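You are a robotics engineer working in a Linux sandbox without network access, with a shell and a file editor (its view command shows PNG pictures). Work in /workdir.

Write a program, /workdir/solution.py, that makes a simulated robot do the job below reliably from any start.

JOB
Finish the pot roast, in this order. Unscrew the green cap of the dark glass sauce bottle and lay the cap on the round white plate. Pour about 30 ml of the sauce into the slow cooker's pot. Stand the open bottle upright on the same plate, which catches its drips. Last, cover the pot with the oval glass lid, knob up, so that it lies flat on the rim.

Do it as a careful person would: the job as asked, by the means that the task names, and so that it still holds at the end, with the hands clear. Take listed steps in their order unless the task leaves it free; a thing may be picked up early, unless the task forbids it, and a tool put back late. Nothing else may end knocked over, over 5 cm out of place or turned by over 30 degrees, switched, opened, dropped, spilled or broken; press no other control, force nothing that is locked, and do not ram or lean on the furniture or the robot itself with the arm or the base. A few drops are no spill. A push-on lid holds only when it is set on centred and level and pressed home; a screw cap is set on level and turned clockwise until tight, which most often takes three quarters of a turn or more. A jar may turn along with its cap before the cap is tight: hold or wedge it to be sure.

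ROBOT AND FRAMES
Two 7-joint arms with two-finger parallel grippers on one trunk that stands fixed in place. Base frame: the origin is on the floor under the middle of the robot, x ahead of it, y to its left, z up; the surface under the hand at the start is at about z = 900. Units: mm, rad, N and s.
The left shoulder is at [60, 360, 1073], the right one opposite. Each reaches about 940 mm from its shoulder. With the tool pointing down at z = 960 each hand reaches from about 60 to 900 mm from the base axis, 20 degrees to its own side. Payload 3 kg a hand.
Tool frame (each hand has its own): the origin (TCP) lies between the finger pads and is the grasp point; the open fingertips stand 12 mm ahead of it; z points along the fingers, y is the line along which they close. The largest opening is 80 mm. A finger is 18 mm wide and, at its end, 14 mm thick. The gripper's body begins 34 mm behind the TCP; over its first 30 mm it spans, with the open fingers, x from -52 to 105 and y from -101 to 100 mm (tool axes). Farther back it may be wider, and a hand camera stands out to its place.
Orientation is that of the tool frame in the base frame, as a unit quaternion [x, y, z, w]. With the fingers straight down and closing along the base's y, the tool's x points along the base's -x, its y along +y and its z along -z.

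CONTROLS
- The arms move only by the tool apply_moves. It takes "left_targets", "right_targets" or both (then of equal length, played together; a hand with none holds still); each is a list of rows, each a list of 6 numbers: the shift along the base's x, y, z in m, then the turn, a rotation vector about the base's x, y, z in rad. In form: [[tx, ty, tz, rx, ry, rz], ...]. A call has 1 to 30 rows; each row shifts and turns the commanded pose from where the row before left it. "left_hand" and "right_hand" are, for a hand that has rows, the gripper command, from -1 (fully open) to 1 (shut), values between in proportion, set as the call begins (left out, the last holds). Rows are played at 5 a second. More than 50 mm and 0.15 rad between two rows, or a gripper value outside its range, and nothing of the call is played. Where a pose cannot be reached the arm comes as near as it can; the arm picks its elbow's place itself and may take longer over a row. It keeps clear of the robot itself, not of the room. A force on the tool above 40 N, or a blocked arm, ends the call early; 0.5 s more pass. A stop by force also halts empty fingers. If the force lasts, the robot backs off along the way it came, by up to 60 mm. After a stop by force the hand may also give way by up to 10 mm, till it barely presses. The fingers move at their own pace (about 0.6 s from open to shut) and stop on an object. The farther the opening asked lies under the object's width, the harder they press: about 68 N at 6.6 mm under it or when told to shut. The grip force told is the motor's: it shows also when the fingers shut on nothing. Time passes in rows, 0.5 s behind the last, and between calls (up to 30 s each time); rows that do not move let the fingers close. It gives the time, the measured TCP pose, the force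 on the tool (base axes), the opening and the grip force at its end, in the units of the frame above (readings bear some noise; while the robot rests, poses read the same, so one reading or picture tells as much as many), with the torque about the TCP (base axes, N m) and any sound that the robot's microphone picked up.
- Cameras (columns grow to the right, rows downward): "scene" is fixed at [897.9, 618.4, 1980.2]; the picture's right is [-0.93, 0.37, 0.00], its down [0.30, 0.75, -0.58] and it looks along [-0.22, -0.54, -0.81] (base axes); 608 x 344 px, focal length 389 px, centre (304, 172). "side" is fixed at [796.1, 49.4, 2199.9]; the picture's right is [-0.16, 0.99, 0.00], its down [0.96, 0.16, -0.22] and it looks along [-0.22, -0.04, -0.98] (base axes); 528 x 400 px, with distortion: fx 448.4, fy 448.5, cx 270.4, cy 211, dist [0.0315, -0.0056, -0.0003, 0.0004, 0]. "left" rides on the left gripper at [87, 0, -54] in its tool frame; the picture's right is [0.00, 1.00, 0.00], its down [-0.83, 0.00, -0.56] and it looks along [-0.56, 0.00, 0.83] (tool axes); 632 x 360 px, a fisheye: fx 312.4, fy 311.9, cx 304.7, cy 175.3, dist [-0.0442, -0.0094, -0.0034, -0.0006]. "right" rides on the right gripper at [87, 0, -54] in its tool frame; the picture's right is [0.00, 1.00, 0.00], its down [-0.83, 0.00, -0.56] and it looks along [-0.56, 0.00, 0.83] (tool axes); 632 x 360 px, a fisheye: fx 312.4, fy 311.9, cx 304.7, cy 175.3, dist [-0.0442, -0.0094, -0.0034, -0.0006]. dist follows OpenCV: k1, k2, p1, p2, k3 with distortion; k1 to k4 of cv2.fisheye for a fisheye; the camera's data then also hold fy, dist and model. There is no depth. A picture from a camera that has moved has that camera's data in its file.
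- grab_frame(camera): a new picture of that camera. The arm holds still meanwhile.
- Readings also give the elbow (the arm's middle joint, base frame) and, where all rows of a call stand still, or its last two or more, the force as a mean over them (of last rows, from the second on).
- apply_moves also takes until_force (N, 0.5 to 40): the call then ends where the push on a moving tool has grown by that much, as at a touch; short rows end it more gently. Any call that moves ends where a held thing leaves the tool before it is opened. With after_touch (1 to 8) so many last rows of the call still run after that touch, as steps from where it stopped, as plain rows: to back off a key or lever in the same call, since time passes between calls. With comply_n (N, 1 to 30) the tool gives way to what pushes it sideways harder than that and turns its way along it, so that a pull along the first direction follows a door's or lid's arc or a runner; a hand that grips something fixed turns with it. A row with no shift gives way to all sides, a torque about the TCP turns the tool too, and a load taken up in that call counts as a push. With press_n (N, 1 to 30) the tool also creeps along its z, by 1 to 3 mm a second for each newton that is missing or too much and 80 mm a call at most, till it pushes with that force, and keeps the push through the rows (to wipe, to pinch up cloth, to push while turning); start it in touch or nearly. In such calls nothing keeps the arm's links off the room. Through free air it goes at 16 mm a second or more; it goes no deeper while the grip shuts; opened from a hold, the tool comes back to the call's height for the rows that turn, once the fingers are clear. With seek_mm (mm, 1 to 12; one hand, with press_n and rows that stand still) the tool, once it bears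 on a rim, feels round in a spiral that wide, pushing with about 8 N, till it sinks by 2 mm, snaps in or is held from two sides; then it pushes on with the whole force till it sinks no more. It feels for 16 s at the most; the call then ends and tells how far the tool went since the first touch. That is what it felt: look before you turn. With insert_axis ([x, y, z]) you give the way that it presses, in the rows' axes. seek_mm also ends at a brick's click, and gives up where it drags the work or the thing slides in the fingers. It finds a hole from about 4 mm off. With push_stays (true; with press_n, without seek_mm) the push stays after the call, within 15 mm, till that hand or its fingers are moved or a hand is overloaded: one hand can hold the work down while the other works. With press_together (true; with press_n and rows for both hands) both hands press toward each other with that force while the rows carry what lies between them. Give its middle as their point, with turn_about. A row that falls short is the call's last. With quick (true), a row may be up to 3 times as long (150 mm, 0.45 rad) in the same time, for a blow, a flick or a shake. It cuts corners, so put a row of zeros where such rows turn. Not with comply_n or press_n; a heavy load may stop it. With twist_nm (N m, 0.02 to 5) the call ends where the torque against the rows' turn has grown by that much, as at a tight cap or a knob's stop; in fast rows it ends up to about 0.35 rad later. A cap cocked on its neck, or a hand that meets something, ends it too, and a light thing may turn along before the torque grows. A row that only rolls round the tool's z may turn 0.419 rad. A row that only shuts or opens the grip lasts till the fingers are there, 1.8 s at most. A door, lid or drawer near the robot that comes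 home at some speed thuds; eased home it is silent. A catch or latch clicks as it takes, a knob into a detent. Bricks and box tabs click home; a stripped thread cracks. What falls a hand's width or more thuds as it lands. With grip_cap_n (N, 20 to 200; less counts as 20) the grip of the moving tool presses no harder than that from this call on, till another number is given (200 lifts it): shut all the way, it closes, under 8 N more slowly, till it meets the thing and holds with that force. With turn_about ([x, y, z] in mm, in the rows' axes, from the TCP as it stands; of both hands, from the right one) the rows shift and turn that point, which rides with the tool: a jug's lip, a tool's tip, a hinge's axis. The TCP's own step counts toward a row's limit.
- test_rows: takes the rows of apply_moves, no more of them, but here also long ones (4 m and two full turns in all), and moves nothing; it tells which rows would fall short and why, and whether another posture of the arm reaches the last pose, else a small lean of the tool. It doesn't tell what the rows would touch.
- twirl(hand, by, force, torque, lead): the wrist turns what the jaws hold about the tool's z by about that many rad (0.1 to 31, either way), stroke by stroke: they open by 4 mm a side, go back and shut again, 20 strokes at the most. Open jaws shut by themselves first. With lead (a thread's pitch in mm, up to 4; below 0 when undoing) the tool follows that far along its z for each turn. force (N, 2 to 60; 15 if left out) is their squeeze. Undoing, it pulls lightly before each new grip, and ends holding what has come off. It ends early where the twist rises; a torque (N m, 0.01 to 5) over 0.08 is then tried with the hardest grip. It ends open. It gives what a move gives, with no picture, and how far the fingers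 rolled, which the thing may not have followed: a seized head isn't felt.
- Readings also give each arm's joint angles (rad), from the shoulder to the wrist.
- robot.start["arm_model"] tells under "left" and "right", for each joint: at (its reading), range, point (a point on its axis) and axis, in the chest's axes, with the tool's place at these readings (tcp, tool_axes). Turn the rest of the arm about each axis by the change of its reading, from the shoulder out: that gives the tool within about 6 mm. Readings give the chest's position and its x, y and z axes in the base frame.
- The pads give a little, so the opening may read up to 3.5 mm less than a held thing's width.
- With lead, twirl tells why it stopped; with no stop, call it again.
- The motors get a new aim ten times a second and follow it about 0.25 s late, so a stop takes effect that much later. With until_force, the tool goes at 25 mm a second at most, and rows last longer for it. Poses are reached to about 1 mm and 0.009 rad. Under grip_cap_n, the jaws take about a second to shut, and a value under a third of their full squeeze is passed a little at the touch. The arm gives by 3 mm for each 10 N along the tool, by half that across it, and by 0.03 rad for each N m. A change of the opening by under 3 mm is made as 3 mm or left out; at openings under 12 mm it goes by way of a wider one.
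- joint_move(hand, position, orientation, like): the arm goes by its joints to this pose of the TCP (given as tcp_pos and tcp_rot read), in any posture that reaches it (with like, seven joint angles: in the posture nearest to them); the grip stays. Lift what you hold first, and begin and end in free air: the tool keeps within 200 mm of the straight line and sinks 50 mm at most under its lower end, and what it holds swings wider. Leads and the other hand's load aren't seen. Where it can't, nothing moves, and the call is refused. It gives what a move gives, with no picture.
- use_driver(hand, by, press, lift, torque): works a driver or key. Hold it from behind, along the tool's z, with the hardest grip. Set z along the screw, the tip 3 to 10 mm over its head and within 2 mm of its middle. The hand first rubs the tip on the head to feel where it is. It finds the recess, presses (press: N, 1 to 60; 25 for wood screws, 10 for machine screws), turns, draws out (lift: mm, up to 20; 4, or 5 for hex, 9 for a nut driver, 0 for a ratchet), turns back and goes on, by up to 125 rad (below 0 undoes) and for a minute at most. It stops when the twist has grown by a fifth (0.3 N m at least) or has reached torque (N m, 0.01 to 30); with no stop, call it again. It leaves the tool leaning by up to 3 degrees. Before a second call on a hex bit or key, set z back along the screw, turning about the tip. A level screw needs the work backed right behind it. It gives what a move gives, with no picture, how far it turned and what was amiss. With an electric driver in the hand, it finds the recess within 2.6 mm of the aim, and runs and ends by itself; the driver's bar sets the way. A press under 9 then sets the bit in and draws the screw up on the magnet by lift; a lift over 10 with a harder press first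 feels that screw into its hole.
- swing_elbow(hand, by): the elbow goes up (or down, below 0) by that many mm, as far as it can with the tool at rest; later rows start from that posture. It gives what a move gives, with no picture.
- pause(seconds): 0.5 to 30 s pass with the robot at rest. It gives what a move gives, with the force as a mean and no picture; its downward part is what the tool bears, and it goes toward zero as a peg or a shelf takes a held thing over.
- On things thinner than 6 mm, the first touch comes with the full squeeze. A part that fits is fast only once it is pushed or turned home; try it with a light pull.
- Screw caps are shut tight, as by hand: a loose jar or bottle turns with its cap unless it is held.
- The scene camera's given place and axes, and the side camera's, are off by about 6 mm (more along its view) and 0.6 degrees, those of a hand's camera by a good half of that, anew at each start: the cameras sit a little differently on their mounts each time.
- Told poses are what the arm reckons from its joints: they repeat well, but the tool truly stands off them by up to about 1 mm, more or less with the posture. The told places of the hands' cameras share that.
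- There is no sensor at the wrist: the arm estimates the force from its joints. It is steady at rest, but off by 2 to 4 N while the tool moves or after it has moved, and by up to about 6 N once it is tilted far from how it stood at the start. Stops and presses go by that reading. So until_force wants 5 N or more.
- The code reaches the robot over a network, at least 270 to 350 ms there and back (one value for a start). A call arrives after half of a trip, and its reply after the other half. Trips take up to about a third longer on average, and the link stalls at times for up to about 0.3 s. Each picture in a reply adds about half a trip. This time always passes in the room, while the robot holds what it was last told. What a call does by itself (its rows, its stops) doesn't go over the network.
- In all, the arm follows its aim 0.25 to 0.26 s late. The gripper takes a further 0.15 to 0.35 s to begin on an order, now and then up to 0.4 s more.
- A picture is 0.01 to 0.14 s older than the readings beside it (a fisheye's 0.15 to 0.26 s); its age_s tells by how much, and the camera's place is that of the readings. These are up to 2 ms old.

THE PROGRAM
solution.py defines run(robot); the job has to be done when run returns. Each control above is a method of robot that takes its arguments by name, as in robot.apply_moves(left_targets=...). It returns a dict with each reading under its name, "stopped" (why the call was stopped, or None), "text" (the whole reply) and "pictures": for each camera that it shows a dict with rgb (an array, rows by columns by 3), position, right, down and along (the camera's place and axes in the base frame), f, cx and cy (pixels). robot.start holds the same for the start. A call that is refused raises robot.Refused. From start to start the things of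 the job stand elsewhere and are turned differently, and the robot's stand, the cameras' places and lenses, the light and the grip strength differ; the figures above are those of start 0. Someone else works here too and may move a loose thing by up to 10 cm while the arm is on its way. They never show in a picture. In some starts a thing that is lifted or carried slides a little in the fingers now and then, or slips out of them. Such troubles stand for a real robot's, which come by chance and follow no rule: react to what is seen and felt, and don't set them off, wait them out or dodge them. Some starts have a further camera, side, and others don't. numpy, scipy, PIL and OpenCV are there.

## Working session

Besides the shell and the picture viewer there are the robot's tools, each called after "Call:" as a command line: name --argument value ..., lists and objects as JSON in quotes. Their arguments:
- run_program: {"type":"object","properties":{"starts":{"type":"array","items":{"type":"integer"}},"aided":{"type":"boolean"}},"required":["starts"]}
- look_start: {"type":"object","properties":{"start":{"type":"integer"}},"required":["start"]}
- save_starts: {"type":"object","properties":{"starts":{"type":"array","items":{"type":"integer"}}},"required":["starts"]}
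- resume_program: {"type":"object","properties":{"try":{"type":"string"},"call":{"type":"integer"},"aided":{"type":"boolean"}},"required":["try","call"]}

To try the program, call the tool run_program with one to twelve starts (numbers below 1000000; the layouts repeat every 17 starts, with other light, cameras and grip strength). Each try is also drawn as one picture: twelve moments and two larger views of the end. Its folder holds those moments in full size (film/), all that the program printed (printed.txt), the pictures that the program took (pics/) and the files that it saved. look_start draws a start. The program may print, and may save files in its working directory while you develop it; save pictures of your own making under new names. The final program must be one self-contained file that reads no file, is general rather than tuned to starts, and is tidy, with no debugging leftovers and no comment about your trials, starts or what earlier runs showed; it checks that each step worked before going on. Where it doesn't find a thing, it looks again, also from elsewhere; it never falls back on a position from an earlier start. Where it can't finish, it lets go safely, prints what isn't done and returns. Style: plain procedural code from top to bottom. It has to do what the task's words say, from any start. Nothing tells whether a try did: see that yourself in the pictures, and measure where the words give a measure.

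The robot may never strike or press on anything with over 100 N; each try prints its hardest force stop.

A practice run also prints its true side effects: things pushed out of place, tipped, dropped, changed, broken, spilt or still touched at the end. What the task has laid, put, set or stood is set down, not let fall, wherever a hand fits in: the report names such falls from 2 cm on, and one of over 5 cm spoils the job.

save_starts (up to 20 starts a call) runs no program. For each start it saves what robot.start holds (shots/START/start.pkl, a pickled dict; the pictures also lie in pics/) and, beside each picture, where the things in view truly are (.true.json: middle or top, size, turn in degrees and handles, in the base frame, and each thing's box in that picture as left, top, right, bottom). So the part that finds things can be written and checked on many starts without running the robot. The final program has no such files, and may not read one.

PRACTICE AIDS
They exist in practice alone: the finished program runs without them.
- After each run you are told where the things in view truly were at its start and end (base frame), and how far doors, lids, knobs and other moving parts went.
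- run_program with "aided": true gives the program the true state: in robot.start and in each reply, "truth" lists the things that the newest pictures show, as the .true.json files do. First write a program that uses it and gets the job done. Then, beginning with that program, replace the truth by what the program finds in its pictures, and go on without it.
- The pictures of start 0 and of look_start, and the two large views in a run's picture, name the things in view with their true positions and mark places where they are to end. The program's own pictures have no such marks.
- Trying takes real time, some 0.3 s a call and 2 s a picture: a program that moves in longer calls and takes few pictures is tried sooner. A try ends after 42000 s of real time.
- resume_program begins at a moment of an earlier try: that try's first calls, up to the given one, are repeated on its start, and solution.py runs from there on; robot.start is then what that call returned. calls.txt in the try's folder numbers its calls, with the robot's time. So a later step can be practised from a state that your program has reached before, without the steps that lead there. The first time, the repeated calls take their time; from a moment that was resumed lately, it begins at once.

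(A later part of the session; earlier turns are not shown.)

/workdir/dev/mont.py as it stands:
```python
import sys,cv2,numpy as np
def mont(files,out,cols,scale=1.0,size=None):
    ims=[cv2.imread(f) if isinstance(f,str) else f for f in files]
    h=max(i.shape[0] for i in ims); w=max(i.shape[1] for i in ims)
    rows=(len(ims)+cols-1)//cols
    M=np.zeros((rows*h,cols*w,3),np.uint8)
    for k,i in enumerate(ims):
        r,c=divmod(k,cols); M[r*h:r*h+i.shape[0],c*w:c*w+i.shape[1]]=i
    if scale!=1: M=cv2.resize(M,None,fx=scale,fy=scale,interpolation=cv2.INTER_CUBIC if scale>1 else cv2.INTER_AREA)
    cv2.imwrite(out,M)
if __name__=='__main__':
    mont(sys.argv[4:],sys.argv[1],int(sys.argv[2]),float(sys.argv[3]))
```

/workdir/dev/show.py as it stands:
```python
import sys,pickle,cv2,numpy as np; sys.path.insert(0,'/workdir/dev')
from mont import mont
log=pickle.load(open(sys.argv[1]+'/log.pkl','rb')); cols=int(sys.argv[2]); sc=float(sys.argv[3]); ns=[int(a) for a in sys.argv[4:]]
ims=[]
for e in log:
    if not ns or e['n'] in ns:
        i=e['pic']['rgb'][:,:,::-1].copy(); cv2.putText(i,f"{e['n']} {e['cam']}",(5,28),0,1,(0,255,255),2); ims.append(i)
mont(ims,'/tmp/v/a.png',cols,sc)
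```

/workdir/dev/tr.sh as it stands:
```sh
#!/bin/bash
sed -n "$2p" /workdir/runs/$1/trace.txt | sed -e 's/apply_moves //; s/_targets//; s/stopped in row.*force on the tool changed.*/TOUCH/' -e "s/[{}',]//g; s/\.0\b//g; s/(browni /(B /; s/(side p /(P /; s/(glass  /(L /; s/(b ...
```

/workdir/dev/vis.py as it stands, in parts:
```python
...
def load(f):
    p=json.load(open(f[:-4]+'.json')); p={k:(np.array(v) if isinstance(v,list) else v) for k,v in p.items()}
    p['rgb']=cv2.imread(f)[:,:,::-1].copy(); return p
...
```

Call:
run_program --starts '[3,4,5,6,7,8]' --aided true

```text
start 3: the program ran to its end; ended at 294 s after 149 calls; force stops 0; side effects: onion bit was pushed out of place; onion bit was pushed out of place; carrot bit was pushed out of place; onion bit was pushed out of place; onion bit was pushed out of place; picture: runs/015_start3/film.png
truly, at the start (base frame, mm): browning sauce bottle middle [457.0, 241.0, 963.0], turned -90.0 degrees; side plate middle [439.0, -207.0, 910.0], turned -86.0 degrees; slow cooker pot middle [750.0, 200.0, 1036.0], turned -90.0 degrees; glass lid middle [742.0, -246.0, 938.0], turned -2.0 degrees; pot rim top [750.0, 200.0, 1092.0], turned -90.0 degrees; bottle cap middle [457.0, 241.0, 1021.0], turned -90.0 degrees; onion piece middle [674.0, 277.0, 1065.0], turned -162.0 degrees; onion piece middle [669.0, 204.0, 1066.0], turned -6.0 degrees; onion piece middle [758.0, 68.0, 1065.0], turned -150.0 degrees; onion piece middle [728.0, 329.0, 1066.0], turned -82.0 degrees; onion piece middle [694.0, 182.0, 1066.0], turned -128.0 degrees
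truly, at the end (base frame, mm): browning sauce bottle middle [420.0, -201.0, 969.0], turned -95.0 degrees; side plate middle [439.0, -207.0, 910.0], turned -86.0 degrees; slow cooker pot middle [750.0, 200.0, 1036.0], turned -90.0 degrees; glass lid middle [749.0, 200.0, 1131.0], turned 89.0 degrees; pot rim top [750.0, 200.0, 1092.0], turned -90.0 degrees; onion piece middle [686.0, 308.0, 1067.0], turned -30.0 degrees; onion piece middle [669.0, 289.0, 1066.0], turned -131.0 degrees; onion piece middle [697.0, 319.0, 1066.0], turned -24.0 degrees; onion piece middle [707.0, 330.0, 1066.0], turned 19.0 degrees; onion piece middle [703.0, 303.0, 1066.0], turned -19.0 degrees; onion piece middle [716.0, 313.0, 1067.0], turned -82.0 degrees; onion piece middle [728.0, 332.0, 1066.0], turned -80.0 degrees
truly, parts that move: heat dial turns from -60 (shut) to 60 (open) degrees: -60 at the start, -60 to -60 on the way, -60 at the end; timer key slides from 0 (shut) to 2 (open) mm: -0 at the start, -0 to -0 on the way, -0 at the end; clear key slides from 0 (shut) to 2 (open) mm: -0 at the start, -0 to -0 on the way, -0 at the end; crockery cupboard drawer slides from 0 (shut) to 475 (open) mm: 0 at the start, 0 to 0 on the way, 0 at the end

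start 4: the program ran to its end; ended at 314 s after 176 calls; force stops 0; side effects: onion bit was pushed out of place; onion bit was pushed out of place; onion bit was pushed out of place; carrot bit was pushed out of place; onion bit was pushed out of place; onion bit was pushed out of place; picture: runs/015_start4/film.png
truly, at the start (base frame, mm): browning sauce bottle middle [348.0, 218.0, 963.0], turned 70.0 degrees; side plate middle [415.0, -133.0, 910.0], turned 1.0 degrees; slow cooker pot middle [750.0, 200.0, 1036.0], turned -90.0 degrees; glass lid middle [742.0, -246.0, 938.0], turned -2.0 degrees; pot rim top [750.0, 200.0, 1092.0], turned -90.0 degrees; bottle cap middle [348.0, 218.0, 1021.0], turned 70.0 degrees
truly, at the end (base frame, mm): browning sauce bottle middle [398.0, -133.0, 969.0], turned 76.0 degrees; side plate middle [415.0, -133.0, 910.0], turned 1.0 degrees; slow cooker pot middle [750.0, 200.0, 1036.0], turned -90.0 degrees; glass lid middle [751.0, 199.0, 1131.0], turned 90.0 degrees; pot rim top [750.0, 200.0, 1092.0], turned -90.0 degrees; celery slice middle [677.0, 307.0, 1067.0], turned -153.0 degrees; onion piece middle [694.0, 318.0, 1065.0], turned 8.0 degrees; onion piece middle [679.0, 298.0, 1066.0], turned -37.0 degrees; onion piece middle [669.0, 279.0, 1066.0], turned -160.0 degrees; onion piece middle [708.0, 327.0, 1066.0], turned -48.0 degrees; onion piece middle [695.0, 305.0, 1066.0], turned 10.0 degrees; onion piece middle [727.0, 331.0, 1067.0], turned -64.0 degrees; onion piece middle [719.0, 312.0, 1067.0], turned -2.0 degrees
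truly, parts that move: heat dial turns from -60 (shut) to 60 (open) degrees: -60 at the start, -60 to -60 on the way, -60 at the end; clear key slides from 0 (shut) to 2 (open) mm: -0 at the start, -0 to -0 on the way, -0 at the end; timer key slides from 0 (shut) to 2 (open) mm: -0 at the start, -0 to -0 on the way, -0 at the end; crockery cupboard drawer slides from 0 (shut) to 475 (open) mm: 0 at the start, 0 to 0 on the way, 0 at the end
31 TROUBLE take_bottle the bottle is no longer where it was

start 5: the program ran to its end; ended at 328 s after 172 calls; force stops 0; side effects: none; picture: runs/015_start5/film.png
truly, at the start (base frame, mm): browning sauce bottle middle [351.0, 83.0, 963.0], turned -97.0 degrees; side plate middle [415.0, -251.0, 910.0], turned -145.0 degrees; slow cooker pot middle [750.0, 150.0, 1036.0], turned -90.0 degrees; glass lid middle [742.0, -296.0, 938.0], turned -2.0 degrees; pot rim top [750.0, 150.0, 1092.0], turned -90.0 degrees; bottle cap middle [351.0, 83.0, 1021.0], turned -97.0 degrees; onion piece middle [669.0, 154.0, 1066.0], turned -6.0 degrees; onion piece middle [674.0, 227.0, 1065.0], turned -162.0 degrees
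truly, at the end (base frame, mm): browning sauce bottle middle [398.0, -250.0, 969.0], turned -87.0 degrees; side plate middle [415.0, -251.0, 910.0], turned -145.0 degrees; slow cooker pot middle [750.0, 150.0, 1036.0], turned -90.0 degrees; glass lid middle [751.0, 150.0, 1131.0], turned 90.0 degrees; pot rim top [750.0, 150.0, 1092.0], turned -90.0 degrees; celery slice middle [677.0, 257.0, 1065.0], turned -137.0 degrees
truly, parts that move: heat dial turns from -60 (shut) to 60 (open) degrees: -60 at the start, -60 to -60 on the way, -60 at the end; crockery cupboard drawer slides from 0 (shut) to 475 (open) mm: 0 at the start, 0 to 0 on the way, 0 at the end; timer key slides from 0 (shut) to 2 (open) mm: -0 at the start, -0 to -0 on the way, -0 at the end; clear key slides from 0 (shut) to 2 (open) mm: -0 at the start, -0 to -0 on the way, -0 at the end
33 TROUBLE take_bottle the bottle is no longer where it was

start 6: the program ran to its end; ended at 74 s after 46 calls; force stops 0; side effects: browning is still touched; picture: runs/015_start6/film.png
truly, at the start (base frame, mm): browning sauce bottle middle [440.0, 158.0, 963.0], turned -112.0 degrees; side plate middle [414.0, -164.0, 910.0], turned -129.0 degrees; slow cooker pot middle [750.0, 100.0, 1036.0], turned -90.0 degrees; glass lid middle [742.0, -346.0, 938.0], turned -2.0 degrees; pot rim top [750.0, 100.0, 1092.0], turned -90.0 degrees; bottle cap middle [440.0, 158.0, 1021.0], turned -112.0 degrees; onion piece middle [674.0, 177.0, 1065.0], turned -162.0 degrees; onion piece middle [669.0, 104.0, 1066.0], turned -6.0 degrees; onion piece middle [694.0, 82.0, 1066.0], turned -128.0 degrees; onion piece middle [728.0, 229.0, 1066.0], turned -82.0 degrees; heat dial middle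 [586.0, 145.0, 972.0], turned to -60.0 degrees (shut -60.0, open 60.0); beef roast middle [749.0, 125.0, 1026.0], turned -91.0 degrees
truly, at the end (base frame, mm): browning sauce bottle middle [430.0, 41.0, 964.0], turned -106.0 degrees; side plate middle [414.0, -164.0, 910.0], turned -129.0 degrees; slow cooker pot middle [750.0, 100.0, 1036.0], turned -90.0 degrees; glass lid middle [742.0, -346.0, 938.0], turned -2.0 degrees; pot rim top [750.0, 100.0, 1092.0], turned -90.0 degrees; bottle cap middle [429.0, 16.0, 1017.0], turned -106.0 degrees; clear key middle [595.0, 42.0, 963.0], slid to -0.0 (shut 0.0, open 2.0); heat dial middle [586.0, 145.0, 972.0], turned to -60.0 degrees (shut -60.0, open 60.0); onion piece middle [669.0, 104.0, 1066.0], turned -6.0 degrees; slow cooker middle [744.0, 100.0, 991.0], turned -90.0 degrees; oval measuring spoon middle [706.0, -116.0, 904.0], turned -168.0 degrees; beef roast middle [749.0, 125.0, 1026.0], turned -91.0 degrees; onion piece middle [728.0, 229.0, 1066.0], turned -82.0 degrees; onion piece middle [796.0, 23.0, 1065.0], turned -45.0 degrees; onion piece middle [817.0, 34.0, 1067.0], turned -35.0 degrees; wooden spoon middle [738.0, -180.0, 908.0], turned 1.0 degrees
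truly, parts that move: heat dial turns from -60 (shut) to 60 (open) degrees: -60 at the start, -60 to -60 on the way, -60 at the end; clear key slides from 0 (shut) to 2 (open) mm: -0 at the start, -0 to -0 on the way, -0 at the end; timer key slides from 0 (shut) to 2 (open) mm: -0 at the start, -0 to -0 on the way, -0 at the end
39 TROUBLE unscrew the neck of the bottle is not in view
46 Not done: unscrew

start 7: the program ran to its end; ended at 282 s after 149 calls; force stops 0; side effects: none; picture: runs/015_start7/film.png
truly, at the start (base frame, mm): browning sauce bottle middle [434.0, 246.0, 963.0], turned -159.0 degrees; side plate middle [461.0, -101.0, 910.0], turned 89.0 degrees; slow cooker pot middle [750.0, 150.0, 1036.0], turned -90.0 degrees; glass lid middle [742.0, -296.0, 938.0], turned -2.0 degrees; pot rim top [750.0, 150.0, 1092.0], turned -90.0 degrees; onion piece middle [695.0, 264.0, 1065.0], turned -9.0 degrees; bottle cap middle [434.0, 246.0, 1021.0], turned -159.0 degrees; onion piece middle [674.0, 227.0, 1065.0], turned -162.0 degrees; onion piece middle [728.0, 279.0, 1066.0], turned -82.0 degrees; onion piece middle [669.0, 154.0, 1066.0], turned -6.0 degrees; onion piece middle [693.0, 35.0, 1066.0], turned -67.0 degrees; onion piece middle [694.0, 132.0, 1066.0], turned -128.0 degrees; heat dial middle [586.0, 195.0, 972.0], turned to -60.0 degrees (shut -60.0, open 60.0)
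truly, at the end (base frame, mm): browning sauce bottle middle [443.0, -102.0, 969.0], turned -159.0 degrees; side plate middle [461.0, -101.0, 910.0], turned 89.0 degrees; slow cooker pot middle [750.0, 150.0, 1036.0], turned -90.0 degrees; glass lid middle [751.0, 151.0, 1131.0], turned 89.0 degrees; pot rim top [750.0, 150.0, 1092.0], turned -90.0 degrees; celery slice middle [677.0, 258.0, 1065.0], turned -137.0 degrees
truly, parts that move: heat dial turns from -60 (shut) to 60 (open) degrees: -60 at the start, -60 to -60 on the way, -60 at the end; clear key slides from 0 (shut) to 2 (open) mm: -0 at the start, -0 to -0 on the way, -0 at the end; timer key slides from 0 (shut) to 2 (open) mm: -0 at the start, -0 to -0 on the way, -0 at the end; crockery cupboard drawer slides from 0 (shut) to 475 (open) mm: 0 at the start, 0 to 0 on the way, 0 at the end

start 8: the program ran to its end; ended at 291 s after 149 calls; force stops 1, the hardest at 40 N; side effects: onion bit was pushed out of place; picture: runs/015_start8/film.png
truly, at the start (base frame, mm): browning sauce bottle middle [395.0, 227.0, 963.0], turned -27.0 degrees; side plate middle [358.0, -192.0, 910.0], turned 92.0 degrees; slow cooker pot middle [700.0, 200.0, 1036.0], turned -90.0 degrees; glass lid middle [692.0, -246.0, 938.0], turned -2.0 degrees; pot rim top [700.0, 200.0, 1092.0], turned -90.0 degrees; onion piece middle [624.0, 277.0, 1065.0], turned -162.0 degrees; bottle cap middle [395.0, 227.0, 1021.0], turned -27.0 degrees; onion piece middle [619.0, 204.0, 1066.0], turned -6.0 degrees; onion piece middle [678.0, 329.0, 1066.0], turned -82.0 degrees; onion piece middle [644.0, 182.0, 1066.0], turned -128.0 degrees; heat dial middle [536.0, 245.0, 972.0], turned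 to -60.0 degrees (shut -60.0, open 60.0)
truly, at the end (base frame, mm): browning sauce bottle middle [340.0, -192.0, 969.0], turned -32.0 degrees; side plate middle [358.0, -192.0, 910.0], turned 92.0 degrees; slow cooker pot middle [700.0, 200.0, 1036.0], turned -90.0 degrees; glass lid middle [701.0, 201.0, 1131.0], turned 90.0 degrees; pot rim top [700.0, 200.0, 1092.0], turned -90.0 degrees; celery slice middle [633.0, 309.0, 1067.0], turned -148.0 degrees; onion piece middle [634.0, 299.0, 1067.0], turned -29.0 degrees; onion piece middle [654.0, 317.0, 1066.0], turned -7.0 degrees; onion piece middle [667.0, 328.0, 1066.0], turned -20.0 degrees; onion piece middle [624.0, 277.0, 1065.0], turned -164.0 degrees; onion piece middle [655.0, 304.0, 1066.0], turned 4.0 degrees; onion piece middle [688.0, 332.0, 1066.0], turned -88.0 degrees; onion piece middle [680.0, 300.0, 1067.0], turned -33.0 degrees; onion piece middle [715.0, 337.0, 1066.0], turned -30.0 degrees; onion piece middle [732.0, 329.0, 1066.0], turned -120.0 degrees
truly, parts that move: heat dial turns from -60 (shut) to 60 (open) degrees: -60 at the start, -60 to -60 on the way, -60 at the end; timer key slides from 0 (shut) to 2 (open) mm: -0 at the start, -0 to -0 on the way, -0 at the end; clear key slides from 0 (shut) to 2 (open) mm: -0 at the start, -0 to -0 on the way, -0 at the end; crockery cupboard drawer slides from 0 (shut) to 475 (open) mm: 0 at the start, 0 to 0 on the way, 0 at the end
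```

```bash
cd /workdir && dev/tr.sh 015_start3 '136,175' 200; ls runs/015_start3 runs/015_start3/film; grep -h '^#' runs/015_start*/trace.txt | grep -E 'mount|seated|error|pot'
```

```text
123 243.3 right: 4 r [415.3 111.2 1170.8] F[3 1.7 1.1] gap 43.7/0 q[0.67 0.09 0.27 1.71 -0.02 1.35 -0.63]  
124 247.4 right: 16 r [429 -504.5 1339.9] F[0.1 1.2 2] gap 43.7/0.1 q[0.34 -0.5 -0.48 1.8 -0.23 1.79 -1.71]  
125 251.5 left: 12 l [724.6 238.1 1278.6] F[0.6 0.9 -1] gap 80/0.1 q[0.29 0.38 -0.16 1.06 0.07 1.58 -1.42]  
126 pic left [(B [420 -201 969] -95 0) (P [439 -207 910] -86 0) (L [415 113 938] 90 0)]
# pot [750.1 200.2 900. ] [750.1 200.3 900. ]
127 254.8 left: 8 l [499.4 331 1369.9] F[1.1 0.1 -0.9] gap 80/0.1 q[0.28 -0.26 -0.17 1.56 -0.04 1.83 -1.47]  
128 pic left [(B [420 -201 969] -95 0) (P [439 -207 910] -86 0) (L [415 113 938] 90 0)]
129 257 left: 2 left_hand: -0.10000000000000009 l [499.5 331 1370] F[1 0.1 -0.7] gap 44.1/0.1 q[0.28 -0.26 -0.17 1.56 -0.04 1.83 -1.47]  
130 259.7 left: 9 l [413.5 175 1153] F[0.6 1.5 -0.5] gap 44.1/0.1 q[0.42 -0.51 0.06 2.36 0.03 1.28 -1.12]  
131 pic left [(B [420 -201 969] -95 0) (P [439 -207 910] -86 0) (L [415 113 938] 90 0)]
132 262.6 left: 7 l [407.2 113.8 1012.2] F[0.1 -0.2 -0.9] gap 44.1/0.1 q[0.44 -0.35 0.2 2.63 -0.02 0.74 -0.92]  
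133 pic left [(B [420 -201 969] -95 0) (P [439 -207 910] -86 0) (L [415 113 938] 90 0) (C [477 -206 914] 76 0)]
134 265.1 left: 5 l [413.4 113.3 968.3] F[0.5 0.4 0.9] gap 44.1/0.1 q[0.42 -0.24 0.21 2.66 -0.06 0.6 -0.89]  
135 pic left [(B [420 -201 969] -95 0) (P [439 -207 910] -86 0) (L [415 113 938] 90 0) (C [477 -206 914] 76 0)]
136 267.5 left: 2 left_hand: 1 grip_cap_n: 200 l [413.6 113.3 968.2] F[1.7 1.2 1.5] gap 14.4/68.1 q[0.42 -0.24 0.21 2.66 -0.06 0.6 -0.89]  
137 269.6 left: 6 l [413.5 113.8 993.1] F[-0.3 0.5 -9.5] gap 14.4/68.2 q[0.43 -0.3 0.21 2.64 -0.04 0.68 -0.91]  
138 pic left [(B [420 -201 969] -95 0) (P [439 -207 910] -86 0) (L [414 114 963] 90 0) (C [477 -206 914] 76 0)]
# lid in hand (array([-0.3 -0.3  1.2]) array([ 0.1 -0.3 -0. ]))
139 276.1 left: 26 l [750.3 201.4 1173.4] F[1 1.7 -6.7] gap 14.4/68 q[0.25 0.41 -0.02 1.28 -0.03 1.31 -1.33]  
140 pic left [(B [420 -201 969] -95 0) (P [439 -207 910] -86 0) (L [750 201 1144] 90 0)]
# lid in hand (array([1.2 0.  1.2]) array([-0.2 -0.5 -0.1]))
# error [0.2 1.1 0.4]
141 278.7 left: 5 l [749.4 200.3 1169.7] F[0.4 -0.1 -7.5] gap 14.4/68 q[0.25 0.41 -0.02 1.29 -0.03 1.3 -1.33]  
142 pic left [(B [420 -201 969] -95 0) (P [439 -207 910] -86 0) (L [750 200 1140] 90 0)]
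# lid in hand (array([ 2.4 -0.   1.3]) array([-0.1 -0.6 -0.1]))
143 283.9 left: 26 until_force: 6 l [749.8 200.2 1160.4] F[0.8 0.5 -6.3] gap 14.4/67.8 q[0.25 0.4 -0.02 1.32 -0.03 1.28 -1.33] TOUCH
144 pic left [(B [420 -201 969] -95 0) (P [439 -207 910] -86 0) (L [750 200 1131] 90 0)]
# lid in hand (array([-18.6  -2.   -1.5]) array([1.9 8.2 1.2]))
145 286.1 left: 2 left_hand: -0.10000000000000009 l [749.9 200.3 1160.5] F[1.1 1.5 -0.3] gap 44.5/0 q[0.25 0.4 -0.02 1.32 -0.03 1.28 -1.33]  
146 287.8 left: 4 l [742.3 200.3 1210.2] F[0.4 0.8 -0.7] gap 44.5/0 q[0.25 0.4 -0.01 1.21 -0.03 1.4 -1.33]  
147 290.3 left: 4 l [724.9 237.9 1278] F[0.8 0.7 -1.3] gap 44.5/0.1 q[0.19 0.37 -0.02 1.07 0.01 1.57 -1.4]  
148 pic left [(B [420 -201 969] -95 0) (P [439 -207 910] -86 0) (L [749 200 1131] 89 0)]
# seated (array([-0.9 -0.1 -0.6]) array([ 0.1 -0.6]))
149 293.9 left: 11 l [429.9 503.5 1339.3] F[1.2 1 -0.5] gap 44.5/0.1 q[-0.02 -0.44 -0.25 1.81 -0.1 1.76 -1.84]  
runs/015_start3:
calls.txt
film
film.png
log.pkl
pics
printed.txt
solution.py
trace.txt

runs/015_start3/film:
00_0s.png
01_22s.png
02_42s.png
03_60s.png
04_78s.png
05_97s.png
06_126s.png
07_149s.png
08_179s.png
09_212s.png
10_255s.png
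11_294s.png
# mount [ 0.1 -2.7  2.4 -7.  -5.5 -7.5] [ 5.1 -0.5 -0.2 -1.4  4.8  2.8] [750.1 200.2 900. ] 90.3 [ 438.  -206.4  900. ]
# pot [750.1 200.2 900. ] [750.1 200.3 900. ]
# error [0.2 1.1 0.4]
# seated (array([-0.9, -0.1, -0.6]), array([ 0.1, -0.6]))
# mount [  1.4  -1.7   3.1 -10.5   7.6   2.9] [-0.6  1.4  0.7 -3.2  1.9  2.2] [749.1 199.8 900. ] 90.0 [ 415.5 -132.5  900. ]
# pot [749.1 199.8 900. ] [748.9 200.4 900. ]
# error [ 0.1  0.3 -0.3]
# seated (array([ 0.5, -1. , -0.8]), array([-0.1, -0.4]))
# mount [-0.3 -3.5  4.7 -9.6  2.6 -3.4] [ 0.9 -1.1  1.6 -5.9  3.4  3.1] [749.5 148.9 900. ] 90.3 [ 415.1 -252.3  900. ]
# pot [749.5 148.9 900. ] [749.6 149.6 900. ]
# error [-1.4 -0.4 -0.5]
# seated (array([1.5, 0.7, 0.2]), array([-0.1, -0.3]))
# mount [ 0.9  2.6  2.7 -3.6  0.3 -8.4] [-0.7  3.1 -5.  -2.3  2.4 -2.8] [750.1  99.6 900. ] 90.0 [ 413.5 -163.9  900. ]
# mount [-1.2 -1.6  3.7 -7.3 -0.4 -1.5] [  2.1   1.7  -8.4  -4.1   9.9 -14.9] [751.1 150.9 900. ] 90.3 [ 460.9 -102.3  900. ]
# pot [751.1 150.9 900. ] [751.7 153.2 900. ]
# error [1.4 1.  0.4]
# seated (array([ 0.7, -0.5,  0.3]), array([-0. , -0.3]))
# mount [-2.1 -1.3 -5.8 -7.   4.2 -1.7] [-0.7  4.2  4.7 -2.  -1.4  5. ] [700.3 200.6 900. ] 89.2 [ 358.2 -191.9  900. ]
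# pot [700.3 200.6 900. ] [699.8 200.5 900. ]
# error [ 0.3 -0.2  0.9]
# seated (array([-0.3, -0.3, -3.6]), array([0. , 0.2]))
```

View /workdir/runs/015_start3/film.png

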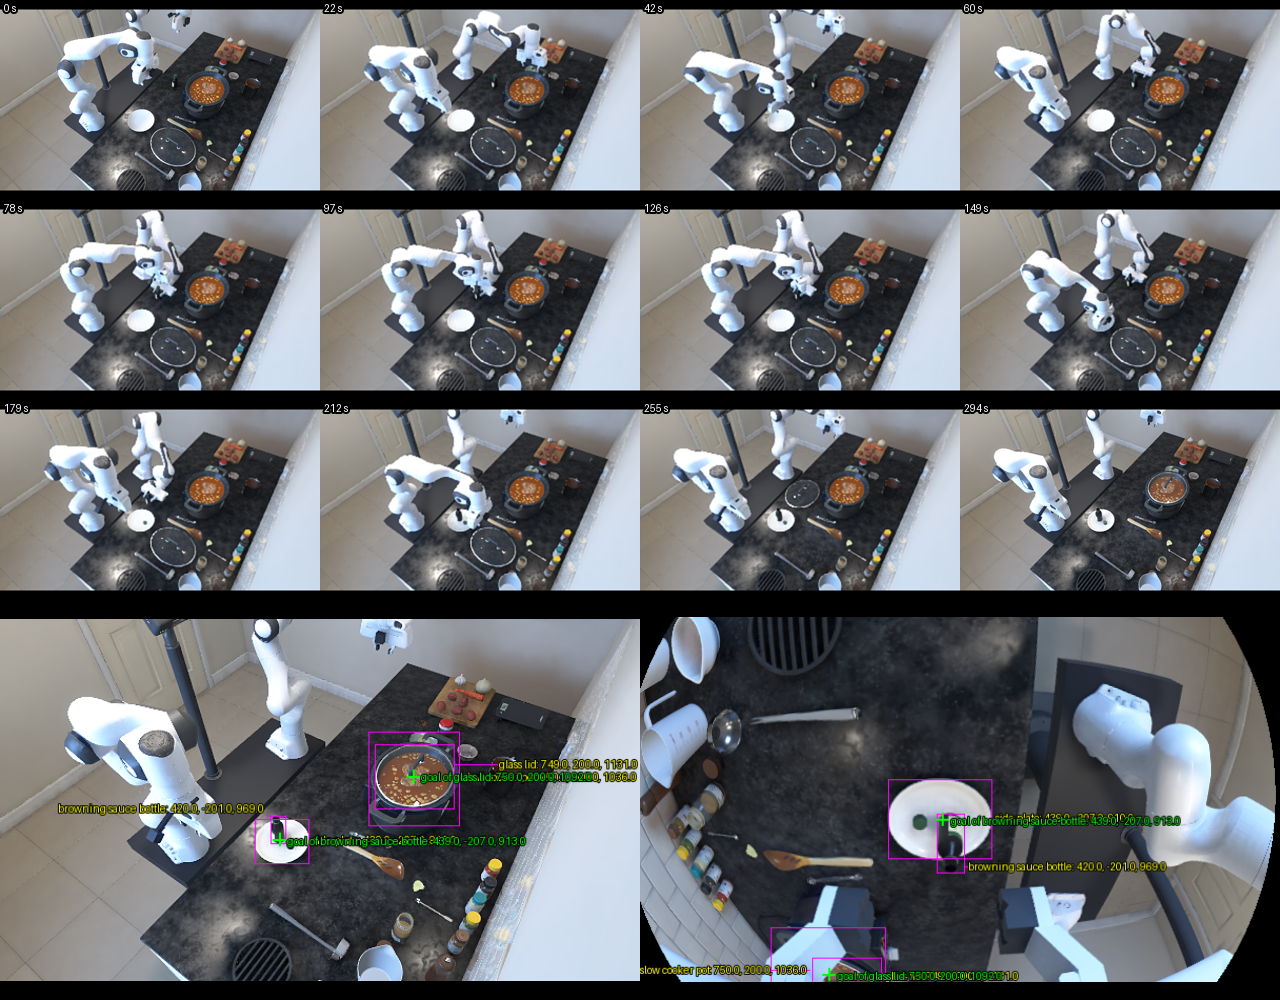

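```bash
cd /workdir && grep -n 'pic left' runs/015_start3/trace.txt | awk -F'[: ]' '{printf "%s ",$2}'; python3 dev/show.py runs/015_start3 2 1.0 6 126 140 142 144 148
```

```text
3 4 6 8 10 22 29 31 33 36 39 67 83 85 91 98 126 128 131 133 135 138 140 142 144 148 
```

View /tmp/v/a.png

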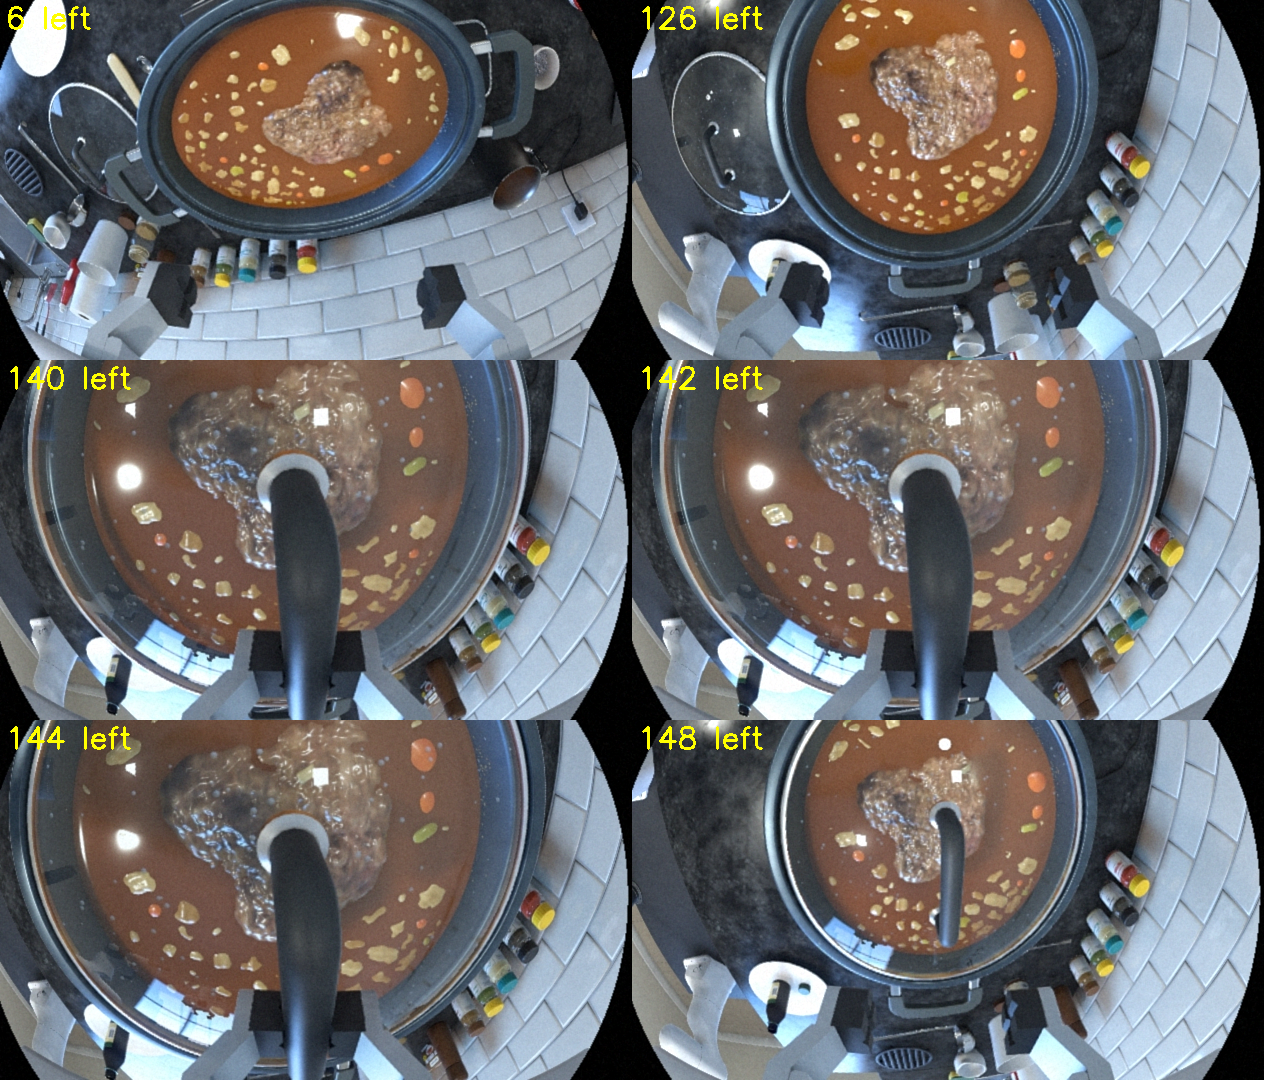

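```bash
cd /workdir && cat > dev/last.py <<'E'
import sys,pickle,cv2,numpy as np; sys.path.insert(0,'/workdir/dev')
from mont import mont
ims=[]
for r in sys.argv[1:]:
    L=[e for e in pickle.load(open(f'/workdir/runs/{r}/log.pkl','rb')) if e['cam']=='left']
    a=[e for e in L if e['state']['left_tcp_pos'][0]>640 and e['state']['left_tcp_pos'][2]>1250]
    for e in (a[-2],a[-1]):
        i=e['pic']['rgb'][:,130:500,::-1].copy(); cv2.putText(i,f"{r[-7:]} {e['n']}",(5,28),0,1,(0,255,255),2); ims.append(i)
mont(ims,'/tmp/v/a.png',4,0.9)
E
python3 dev/last.py 015_start3 015_start4 015_start5 015_start7 015_start8 014_start16; for s in 3 4 5 7 8; do grep -B3 -A3 "'until_force': 6" runs/015_start$s/trace.txt | grep -v '^#' | grep -v pic | tail -3 | cut -c1-330; done; grep -n "40 N\|above" runs/015_start8/trace.txt | cut -c1-300
```

```text
141 278.7 apply_moves {'left_targets': 5} l [749.4, 200.3, 1169.7] F[0.4, -0.1, -7.5] gap 14.4/68.0 q[0.25, 0.41, -0.02, 1.29, -0.03, 1.3, -1.33]  
143 283.9 apply_moves {'left_targets': 26, 'until_force': 6} l [749.8, 200.2, 1160.4] F[0.8, 0.5, -6.3] gap 14.4/67.8 q[0.25, 0.4, -0.02, 1.32, -0.03, 1.28, -1.33] stopped in row 19 (left hand): the force on the tool changed by as much as was asked; the commanded pose now lies on the row's line, as far along as the tool got {'st
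145 286.1 apply_moves {'left_targets': 2, 'left_hand': -0.10000000000000009} l [749.9, 200.3, 1160.5] F[1.1, 1.5, -0.3] gap 44.5/0.0 q[0.25, 0.4, -0.02, 1.32, -0.03, 1.28, -1.33]  
168 300.7 apply_moves {'left_targets': 5} l [749.4, 200.4, 1168.8] F[0.4, 0.4, -7.7] gap 14.3/66.1 q[0.28, 0.41, -0.06, 1.29, -0.01, 1.31, -1.34]  
170 305.3 apply_moves {'left_targets': 26, 'until_force': 6} l [749.4, 200.9, 1161.2] F[0.6, 0.3, -5.7] gap 14.3/65.5 q[0.28, 0.41, -0.06, 1.31, -0.0, 1.3, -1.35] stopped in row 17 (left hand): the force on the tool changed by as much as was asked; the commanded pose now lies on the row's line, as far along as the tool got {'sto
172 307.6 apply_moves {'left_targets': 2, 'left_hand': -0.10000000000000009} l [749.5, 201.1, 1161.3] F[-1.1, 0.4, -1.1] gap 44.3/0.1 q[0.28, 0.41, -0.06, 1.31, -0.0, 1.3, -1.35]  
164 313.7 apply_moves {'left_targets': 5} l [750.1, 149.7, 1169.2] F[1.0, -1.2, -6.6] gap 14.2/67.5 q[0.28, 0.43, 0.04, 1.28, -0.07, 1.26, -1.25]  
166 318.8 apply_moves {'left_targets': 26, 'until_force': 6} l [750.1, 150.0, 1159.9] F[2.1, -0.2, -5.3] gap 14.2/68.2 q[0.28, 0.42, 0.04, 1.31, -0.07, 1.23, -1.25] stopped in row 18 (left hand): the force on the tool changed by as much as was asked; the commanded pose now lies on the row's line, as far along as the tool got {'s
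168 321.1 apply_moves {'left_targets': 2, 'left_hand': -0.10000000000000009} l [750.2, 149.9, 1160.0] F[1.4, -0.1, 0.1] gap 44.3/0.1 q[0.28, 0.42, 0.04, 1.31, -0.07, 1.23, -1.25]  
141 268.0 apply_moves {'left_targets': 5} l [751.5, 153.0, 1169.3] F[-0.5, 0.9, -6.8] gap 14.3/67.9 q[0.31, 0.43, -0.01, 1.28, -0.05, 1.25, -1.26]  
143 273.1 apply_moves {'left_targets': 26, 'until_force': 6} l [751.1, 153.1, 1160.1] F[-0.2, 2.2, -5.4] gap 14.3/67.7 q[0.31, 0.42, -0.01, 1.31, -0.05, 1.22, -1.26] stopped in row 19 (left hand): the force on the tool changed by as much as was asked; the commanded pose now lies on the row's line, as far along as the tool got {'
145 275.3 apply_moves {'left_targets': 2, 'left_hand': -0.10000000000000009} l [751.1, 153.1, 1160.2] F[0.5, 1.3, 0.4] gap 44.4/0.0 q[0.31, 0.42, -0.01, 1.31, -0.05, 1.22, -1.26]  
141 276.9 apply_moves {'left_targets': 5} l [699.4, 200.5, 1169.9] F[0.5, -0.2, -7.0] gap 14.2/67.3 q[0.29, 0.33, -0.06, 1.37, 0.02, 1.44, -1.35]  
143 281.9 apply_moves {'left_targets': 26, 'until_force': 6} l [700.2, 200.9, 1159.7] F[0.4, -0.6, -5.5] gap 14.4/68.0 q[0.29, 0.33, -0.06, 1.4, 0.02, 1.41, -1.35] stopped in row 18 (left hand): the force on the tool passed its limit at 40 N (the readings are from after the stop); the commanded pose is now the measured one {'sto
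145 284.2 apply_moves {'left_targets': 2, 'left_hand': -0.10000000000000009} l [700.2, 200.7, 1160.0] F[0.2, -0.2, 0.6] gap 44.5/0.1 q[0.29, 0.33, -0.06, 1.4, 0.02, 1.42, -1.35]  {'stops so far': '1, the hardest at 40 N'}
161:143 281.9 apply_moves {'left_targets': 26, 'until_force': 6} l [700.2, 200.9, 1159.7] F[0.4, -0.6, -5.5] gap 14.4/68.0 q[0.29, 0.33, -0.06, 1.4, 0.02, 1.41, -1.35] stopped in row 18 (left hand): the force on the tool passed its limit at 40 N (the readings are from after the stop); the commanded 
164:145 284.2 apply_moves {'left_targets': 2, 'left_hand': -0.10000000000000009} l [700.2, 200.7, 1160.0] F[0.2, -0.2, 0.6] gap 44.5/0.1 q[0.29, 0.33, -0.06, 1.4, 0.02, 1.42, -1.35]  {'stops so far': '1, the hardest at 40 N'}
165:146 285.9 apply_moves {'left_targets': 4} l [699.8, 201.0, 1210.4] F[-0.5, 0.7, -1.0] gap 44.5/0.0 q[0.28, 0.35, -0.05, 1.23, 0.02, 1.56, -1.35]  {'stops so far': '1, the hardest at 40 N'}
166:147 287.4 apply_moves {'left_targets': 3} l [692.3, 233.9, 1281.4] F[-0.6, -0.4, 0.4] gap 44.5/0.0 q[0.24, 0.34, -0.06, 1.08, 0.02, 1.69, -1.39]  {'stops so far': '1, the hardest at 40 N'}
169:149 290.9 apply_moves {'left_targets': 10} l [429.6, 503.7, 1339.6] F[0.7, 0.1, 0.2] gap 44.5/0.0 q[0.04, -0.45, -0.29, 1.81, -0.12, 1.76, -1.81]  {'stops so far': '1, the hardest at 40 N'}
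```

View /tmp/v/a.png

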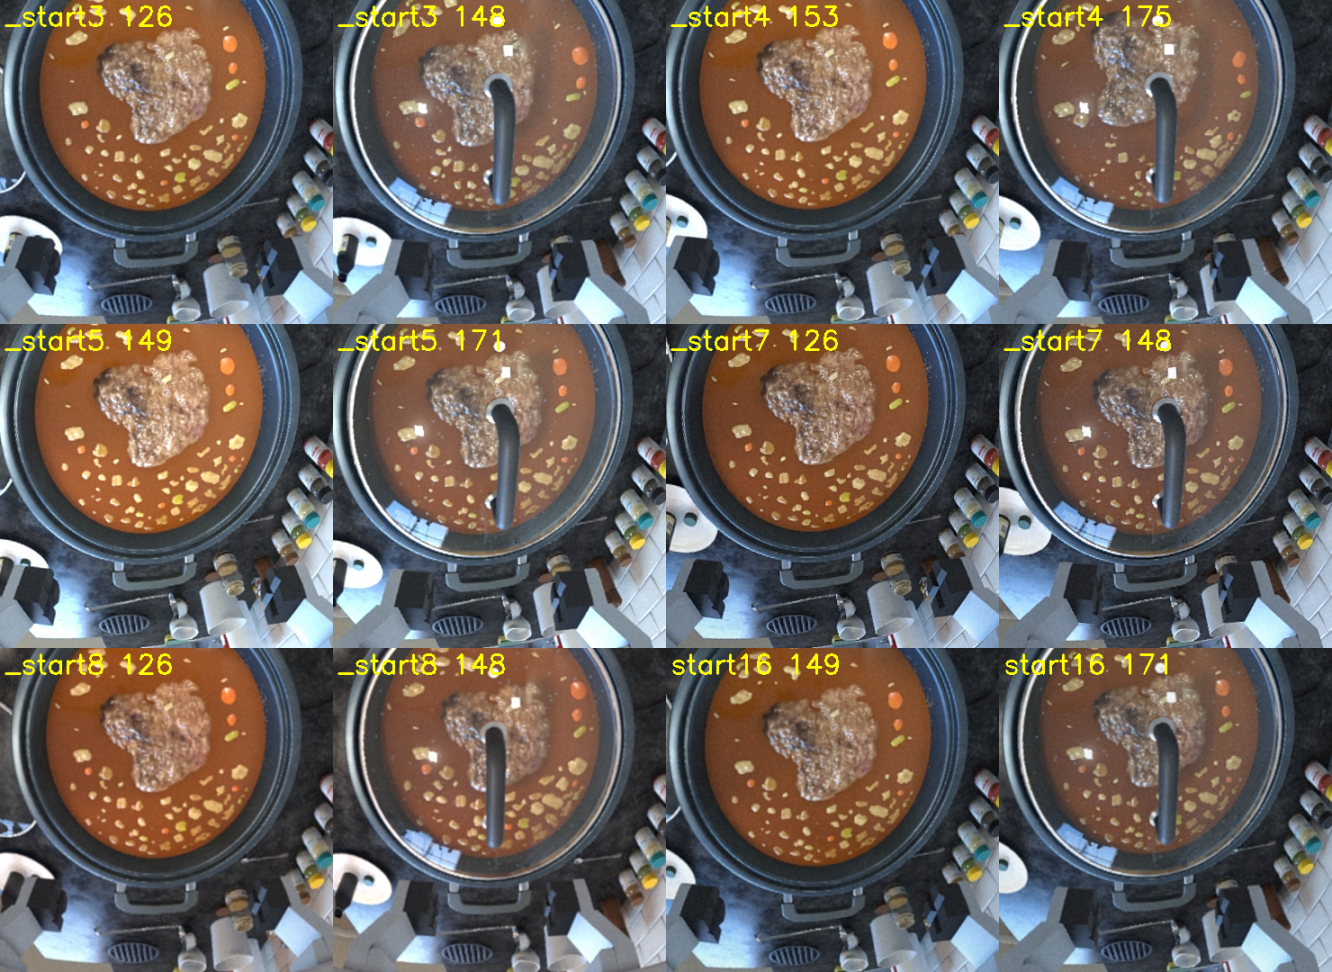

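```bash
cd /workdir && cp solution.py dev/devwrap.py && cat > solution.py <<'E'
import sys; sys.path.insert(0,'/workdir/dev')
import numpy as np, cv2
def run(robot):
    def look(tag):
        r=robot.grab_frame(camera='left'); T=r['truth']
        g=cv2.cvtColor(r['pictures']['left']['rgb'],cv2.COLOR_RGB2BGR); cv2.imwrite(f'x_{tag}.png',g)
        return [(t['name'][:5],t.get('centre',t.get('top')),t['yaw'],t['tilt']) for t in T if t['name'] in('glass lid','slow cooker pot','beef roast')]
    print(look(0))
    r=robot.apply_moves(left_targets=[[0,0,-.001,0,0,0]]*5+[[0]*6]*3)
    for i in range(1,13):
        r=robot.apply_moves(left_targets=[[0,0,-.0001,0,0,0]]*5+[[0]*6]*3)
        print(i,r['t'],r['left_tcp_pos'],r['left_ft_force'],r['left_torque'],r['stopped'] and r['stopped'][:70],*look(i))
    r=robot.apply_moves(left_targets=[[0]*6]*3,left_hand=-.1); print(r['left_ft_force'],look(20))
    robot.apply_moves(left_targets=[[0,0,.01,0,0,0]]*10); robot.pause(seconds=5); print(look(21))
E
```

```text
(no output)
```

Call:
resume_program --try "015_start4" --call 168 --aided true

```text
start 4: the program ran to its end; ended at 350 s after 31 calls; force stops 0; side effects: carrot bit was pushed out of place; onion bit was pushed out of place; onion bit was pushed out of place; onion bit was pushed out of place; onion bit was pushed out of place; carrot bit was pushed out of place; picture: runs/016_start4/film.png
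truly, at the start (base frame, mm): browning sauce bottle middle [348.0, 218.0, 963.0], turned 70.0 degrees; side plate middle [415.0, -133.0, 910.0], turned 1.0 degrees; slow cooker pot middle [750.0, 200.0, 1036.0], turned -90.0 degrees; glass lid middle [742.0, -246.0, 938.0], turned -2.0 degrees; pot rim top [750.0, 200.0, 1092.0], turned -90.0 degrees; bottle cap middle [348.0, 218.0, 1021.0], turned 70.0 degrees
truly, at the end (base frame, mm): browning sauce bottle middle [398.0, -133.0, 969.0], turned 76.0 degrees; side plate middle [415.0, -133.0, 910.0], turned 1.0 degrees; slow cooker pot middle [750.0, 200.0, 1036.0], turned -90.0 degrees; glass lid middle [750.0, 201.0, 1131.0], turned 90.0 degrees; pot rim top [750.0, 200.0, 1092.0], turned -90.0 degrees; onion piece middle [711.0, 164.0, 1066.0], turned -43.0 degrees; onion piece middle [770.0, 146.0, 1065.0], turned -168.0 degrees; onion piece middle [740.0, 137.0, 1066.0], turned -133.0 degrees; onion piece middle [684.0, 194.0, 1066.0], turned -54.0 degrees; onion piece middle [719.0, 139.0, 1066.0], turned -99.0 degrees; onion piece middle [782.0, 132.0, 1066.0], turned -161.0 degrees; onion piece middle [797.0, 142.0, 1065.0], turned -26.0 degrees; onion piece middle [814.0, 164.0, 1064.0], turned -141.0 degrees; onion piece middle [701.0, 133.0, 1065.0], turned 57.0 degrees; onion piece middle [663.0, 205.0, 1066.0], turned -5.0 degrees; onion piece middle [771.0, 120.0, 1065.0], turned -73.0 degrees
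truly, parts that move: heat dial turns from -60 (shut) to 60 (open) degrees: -60 at the start, -60 to -60 on the way, -60 at the end; crockery cupboard drawer slides from 0 (shut) to 475 (open) mm: 0 at the start, 0 to 0 on the way, 0 at the end
[('slow ', [750.0, 200.0, 1036.0], -90.0, 0), ('glass', [751.0, 201.0, 1138.0], 90.0, 1)]
1 306.0 [749.4, 200.9, 1163.9] [0.1, -1.0, -7.4] [0.17, -0.06, -0.01] None ('slow ', [750.0, 200.0, 1036.0], -90.0, 0) ('glass', [751.0, 202.0, 1133.0], 90.0, 1)
2 308.9 [749.6, 201.0, 1162.7] [0.3, 0.0, -7.8] [-0.12, 0.1, 0.01] None ('slow ', [750.0, 200.0, 1036.0], -90.0, 0) ('glass', [751.0, 202.0, 1132.0], 90.0, 1)
3 311.8 [749.6, 201.0, 1162.7] [0.1, 0.0, -7.8] [-0.13, 0.1, 0.02] None ('slow ', [750.0, 200.0, 1036.0], -90.0, 0) ('glass', [751.0, 201.0, 1132.0], 90.0, 1)
4 314.6 [749.6, 201.0, 1162.7] [0.2, 0.0, -7.8] [-0.1, 0.12, 0.02] None ('slow ', [750.0, 200.0, 1036.0], -90.0, 0) ('glass', [751.0, 201.0, 1132.0], 90.0, 1)
5 317.5 [748.9, 200.4, 1161.7] [-0.2, 0.3, -6.4] [-0.29, 0.23, -0.05] None ('slow ', [750.0, 200.0, 1036.0], -90.0, 0) ('glass', [750.0, 201.0, 1131.0], 90.0, 0)
6 320.4 [748.9, 200.3, 1161.6] [0.1, 0.1, -6.6] [-0.19, 0.24, 0.01] None ('slow ', [750.0, 200.0, 1036.0], -90.0, 0) ('glass', [750.0, 201.0, 1131.0], 90.0, 0)
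7 323.2 [749.0, 200.4, 1161.2] [0.4, 0.1, -5.6] [-0.23, 0.15, -0.09] None ('slow ', [750.0, 200.0, 1036.0], -90.0, 0) ('glass', [750.0, 199.0, 1134.0], 90.0, 2)
8 326.1 [749.7, 201.0, 1160.1] [-0.8, 0.7, -8.5] [-0.31, -0.04, 0.08] None ('slow ', [750.0, 200.0, 1036.0], -90.0, 0) ('glass', [750.0, 200.0, 1132.0], 90.0, 0)
9 329.0 [749.7, 201.0, 1160.1] [-0.9, 0.8, -8.5] [-0.32, -0.04, 0.08] None ('slow ', [750.0, 200.0, 1036.0], -90.0, 0) ('glass', [750.0, 200.0, 1132.0], 90.0, 0)
10 331.9 [749.0, 200.6, 1158.7] [-0.6, 0.4, -8.7] [-0.1, 0.01, 0.07] None ('slow ', [750.0, 200.0, 1036.0], -90.0, 0) ('glass', [750.0, 200.0, 1131.0], 90.0, 0)
11 334.7 [749.0, 200.6, 1158.7] [-0.3, 0.4, -8.7] [-0.1, 0.03, 0.09] None ('slow ', [750.0, 200.0, 1036.0], -90.0, 0) ('glass', [750.0, 200.0, 1131.0], 90.0, 0)
12 337.6 [749.2, 201.5, 1158.3] [-0.3, 0.5, -7.3] [-0.31, 0.31, 0.07] None ('slow ', [750.0, 200.0, 1036.0], -90.0, 0) ('glass', [750.0, 201.0, 1131.0], 90.0, 0)
[-0.2, 0.1, -1.8] [('slow ', [750.0, 200.0, 1036.0], -90.0, 0), ('glass', [750.0, 201.0, 1131.0], 90.0, 0)]
[('slow ', [750.0, 200.0, 1036.0], -90.0, 0), ('glass', [750.0, 201.0, 1131.0], 90.0, 0)]
```

```bash
cd /workdir && ls runs/016_start4 && python3 - <<'E'
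import sys,cv2; sys.path.insert(0,'dev')
from mont import mont
ims=[]
for t in (4,5,6,7,8,9,12,21):
    i=cv2.imread(f'runs/016_start4/x_{t}.png'); cv2.putText(i,str(t),(5,28),0,1,(0,255,255),2); ims.append(i)
mont(ims,'/tmp/v/a.png',2,0.85)
E
```

```text
calls.txt
film
film.png
pics
printed.txt
solution.py
x_0.png
x_1.png
x_10.png
x_11.png
x_12.png
x_2.png
x_20.png
x_21.png
x_3.png
x_4.png
x_5.png
x_6.png
x_7.png
x_8.png
x_9.png
```

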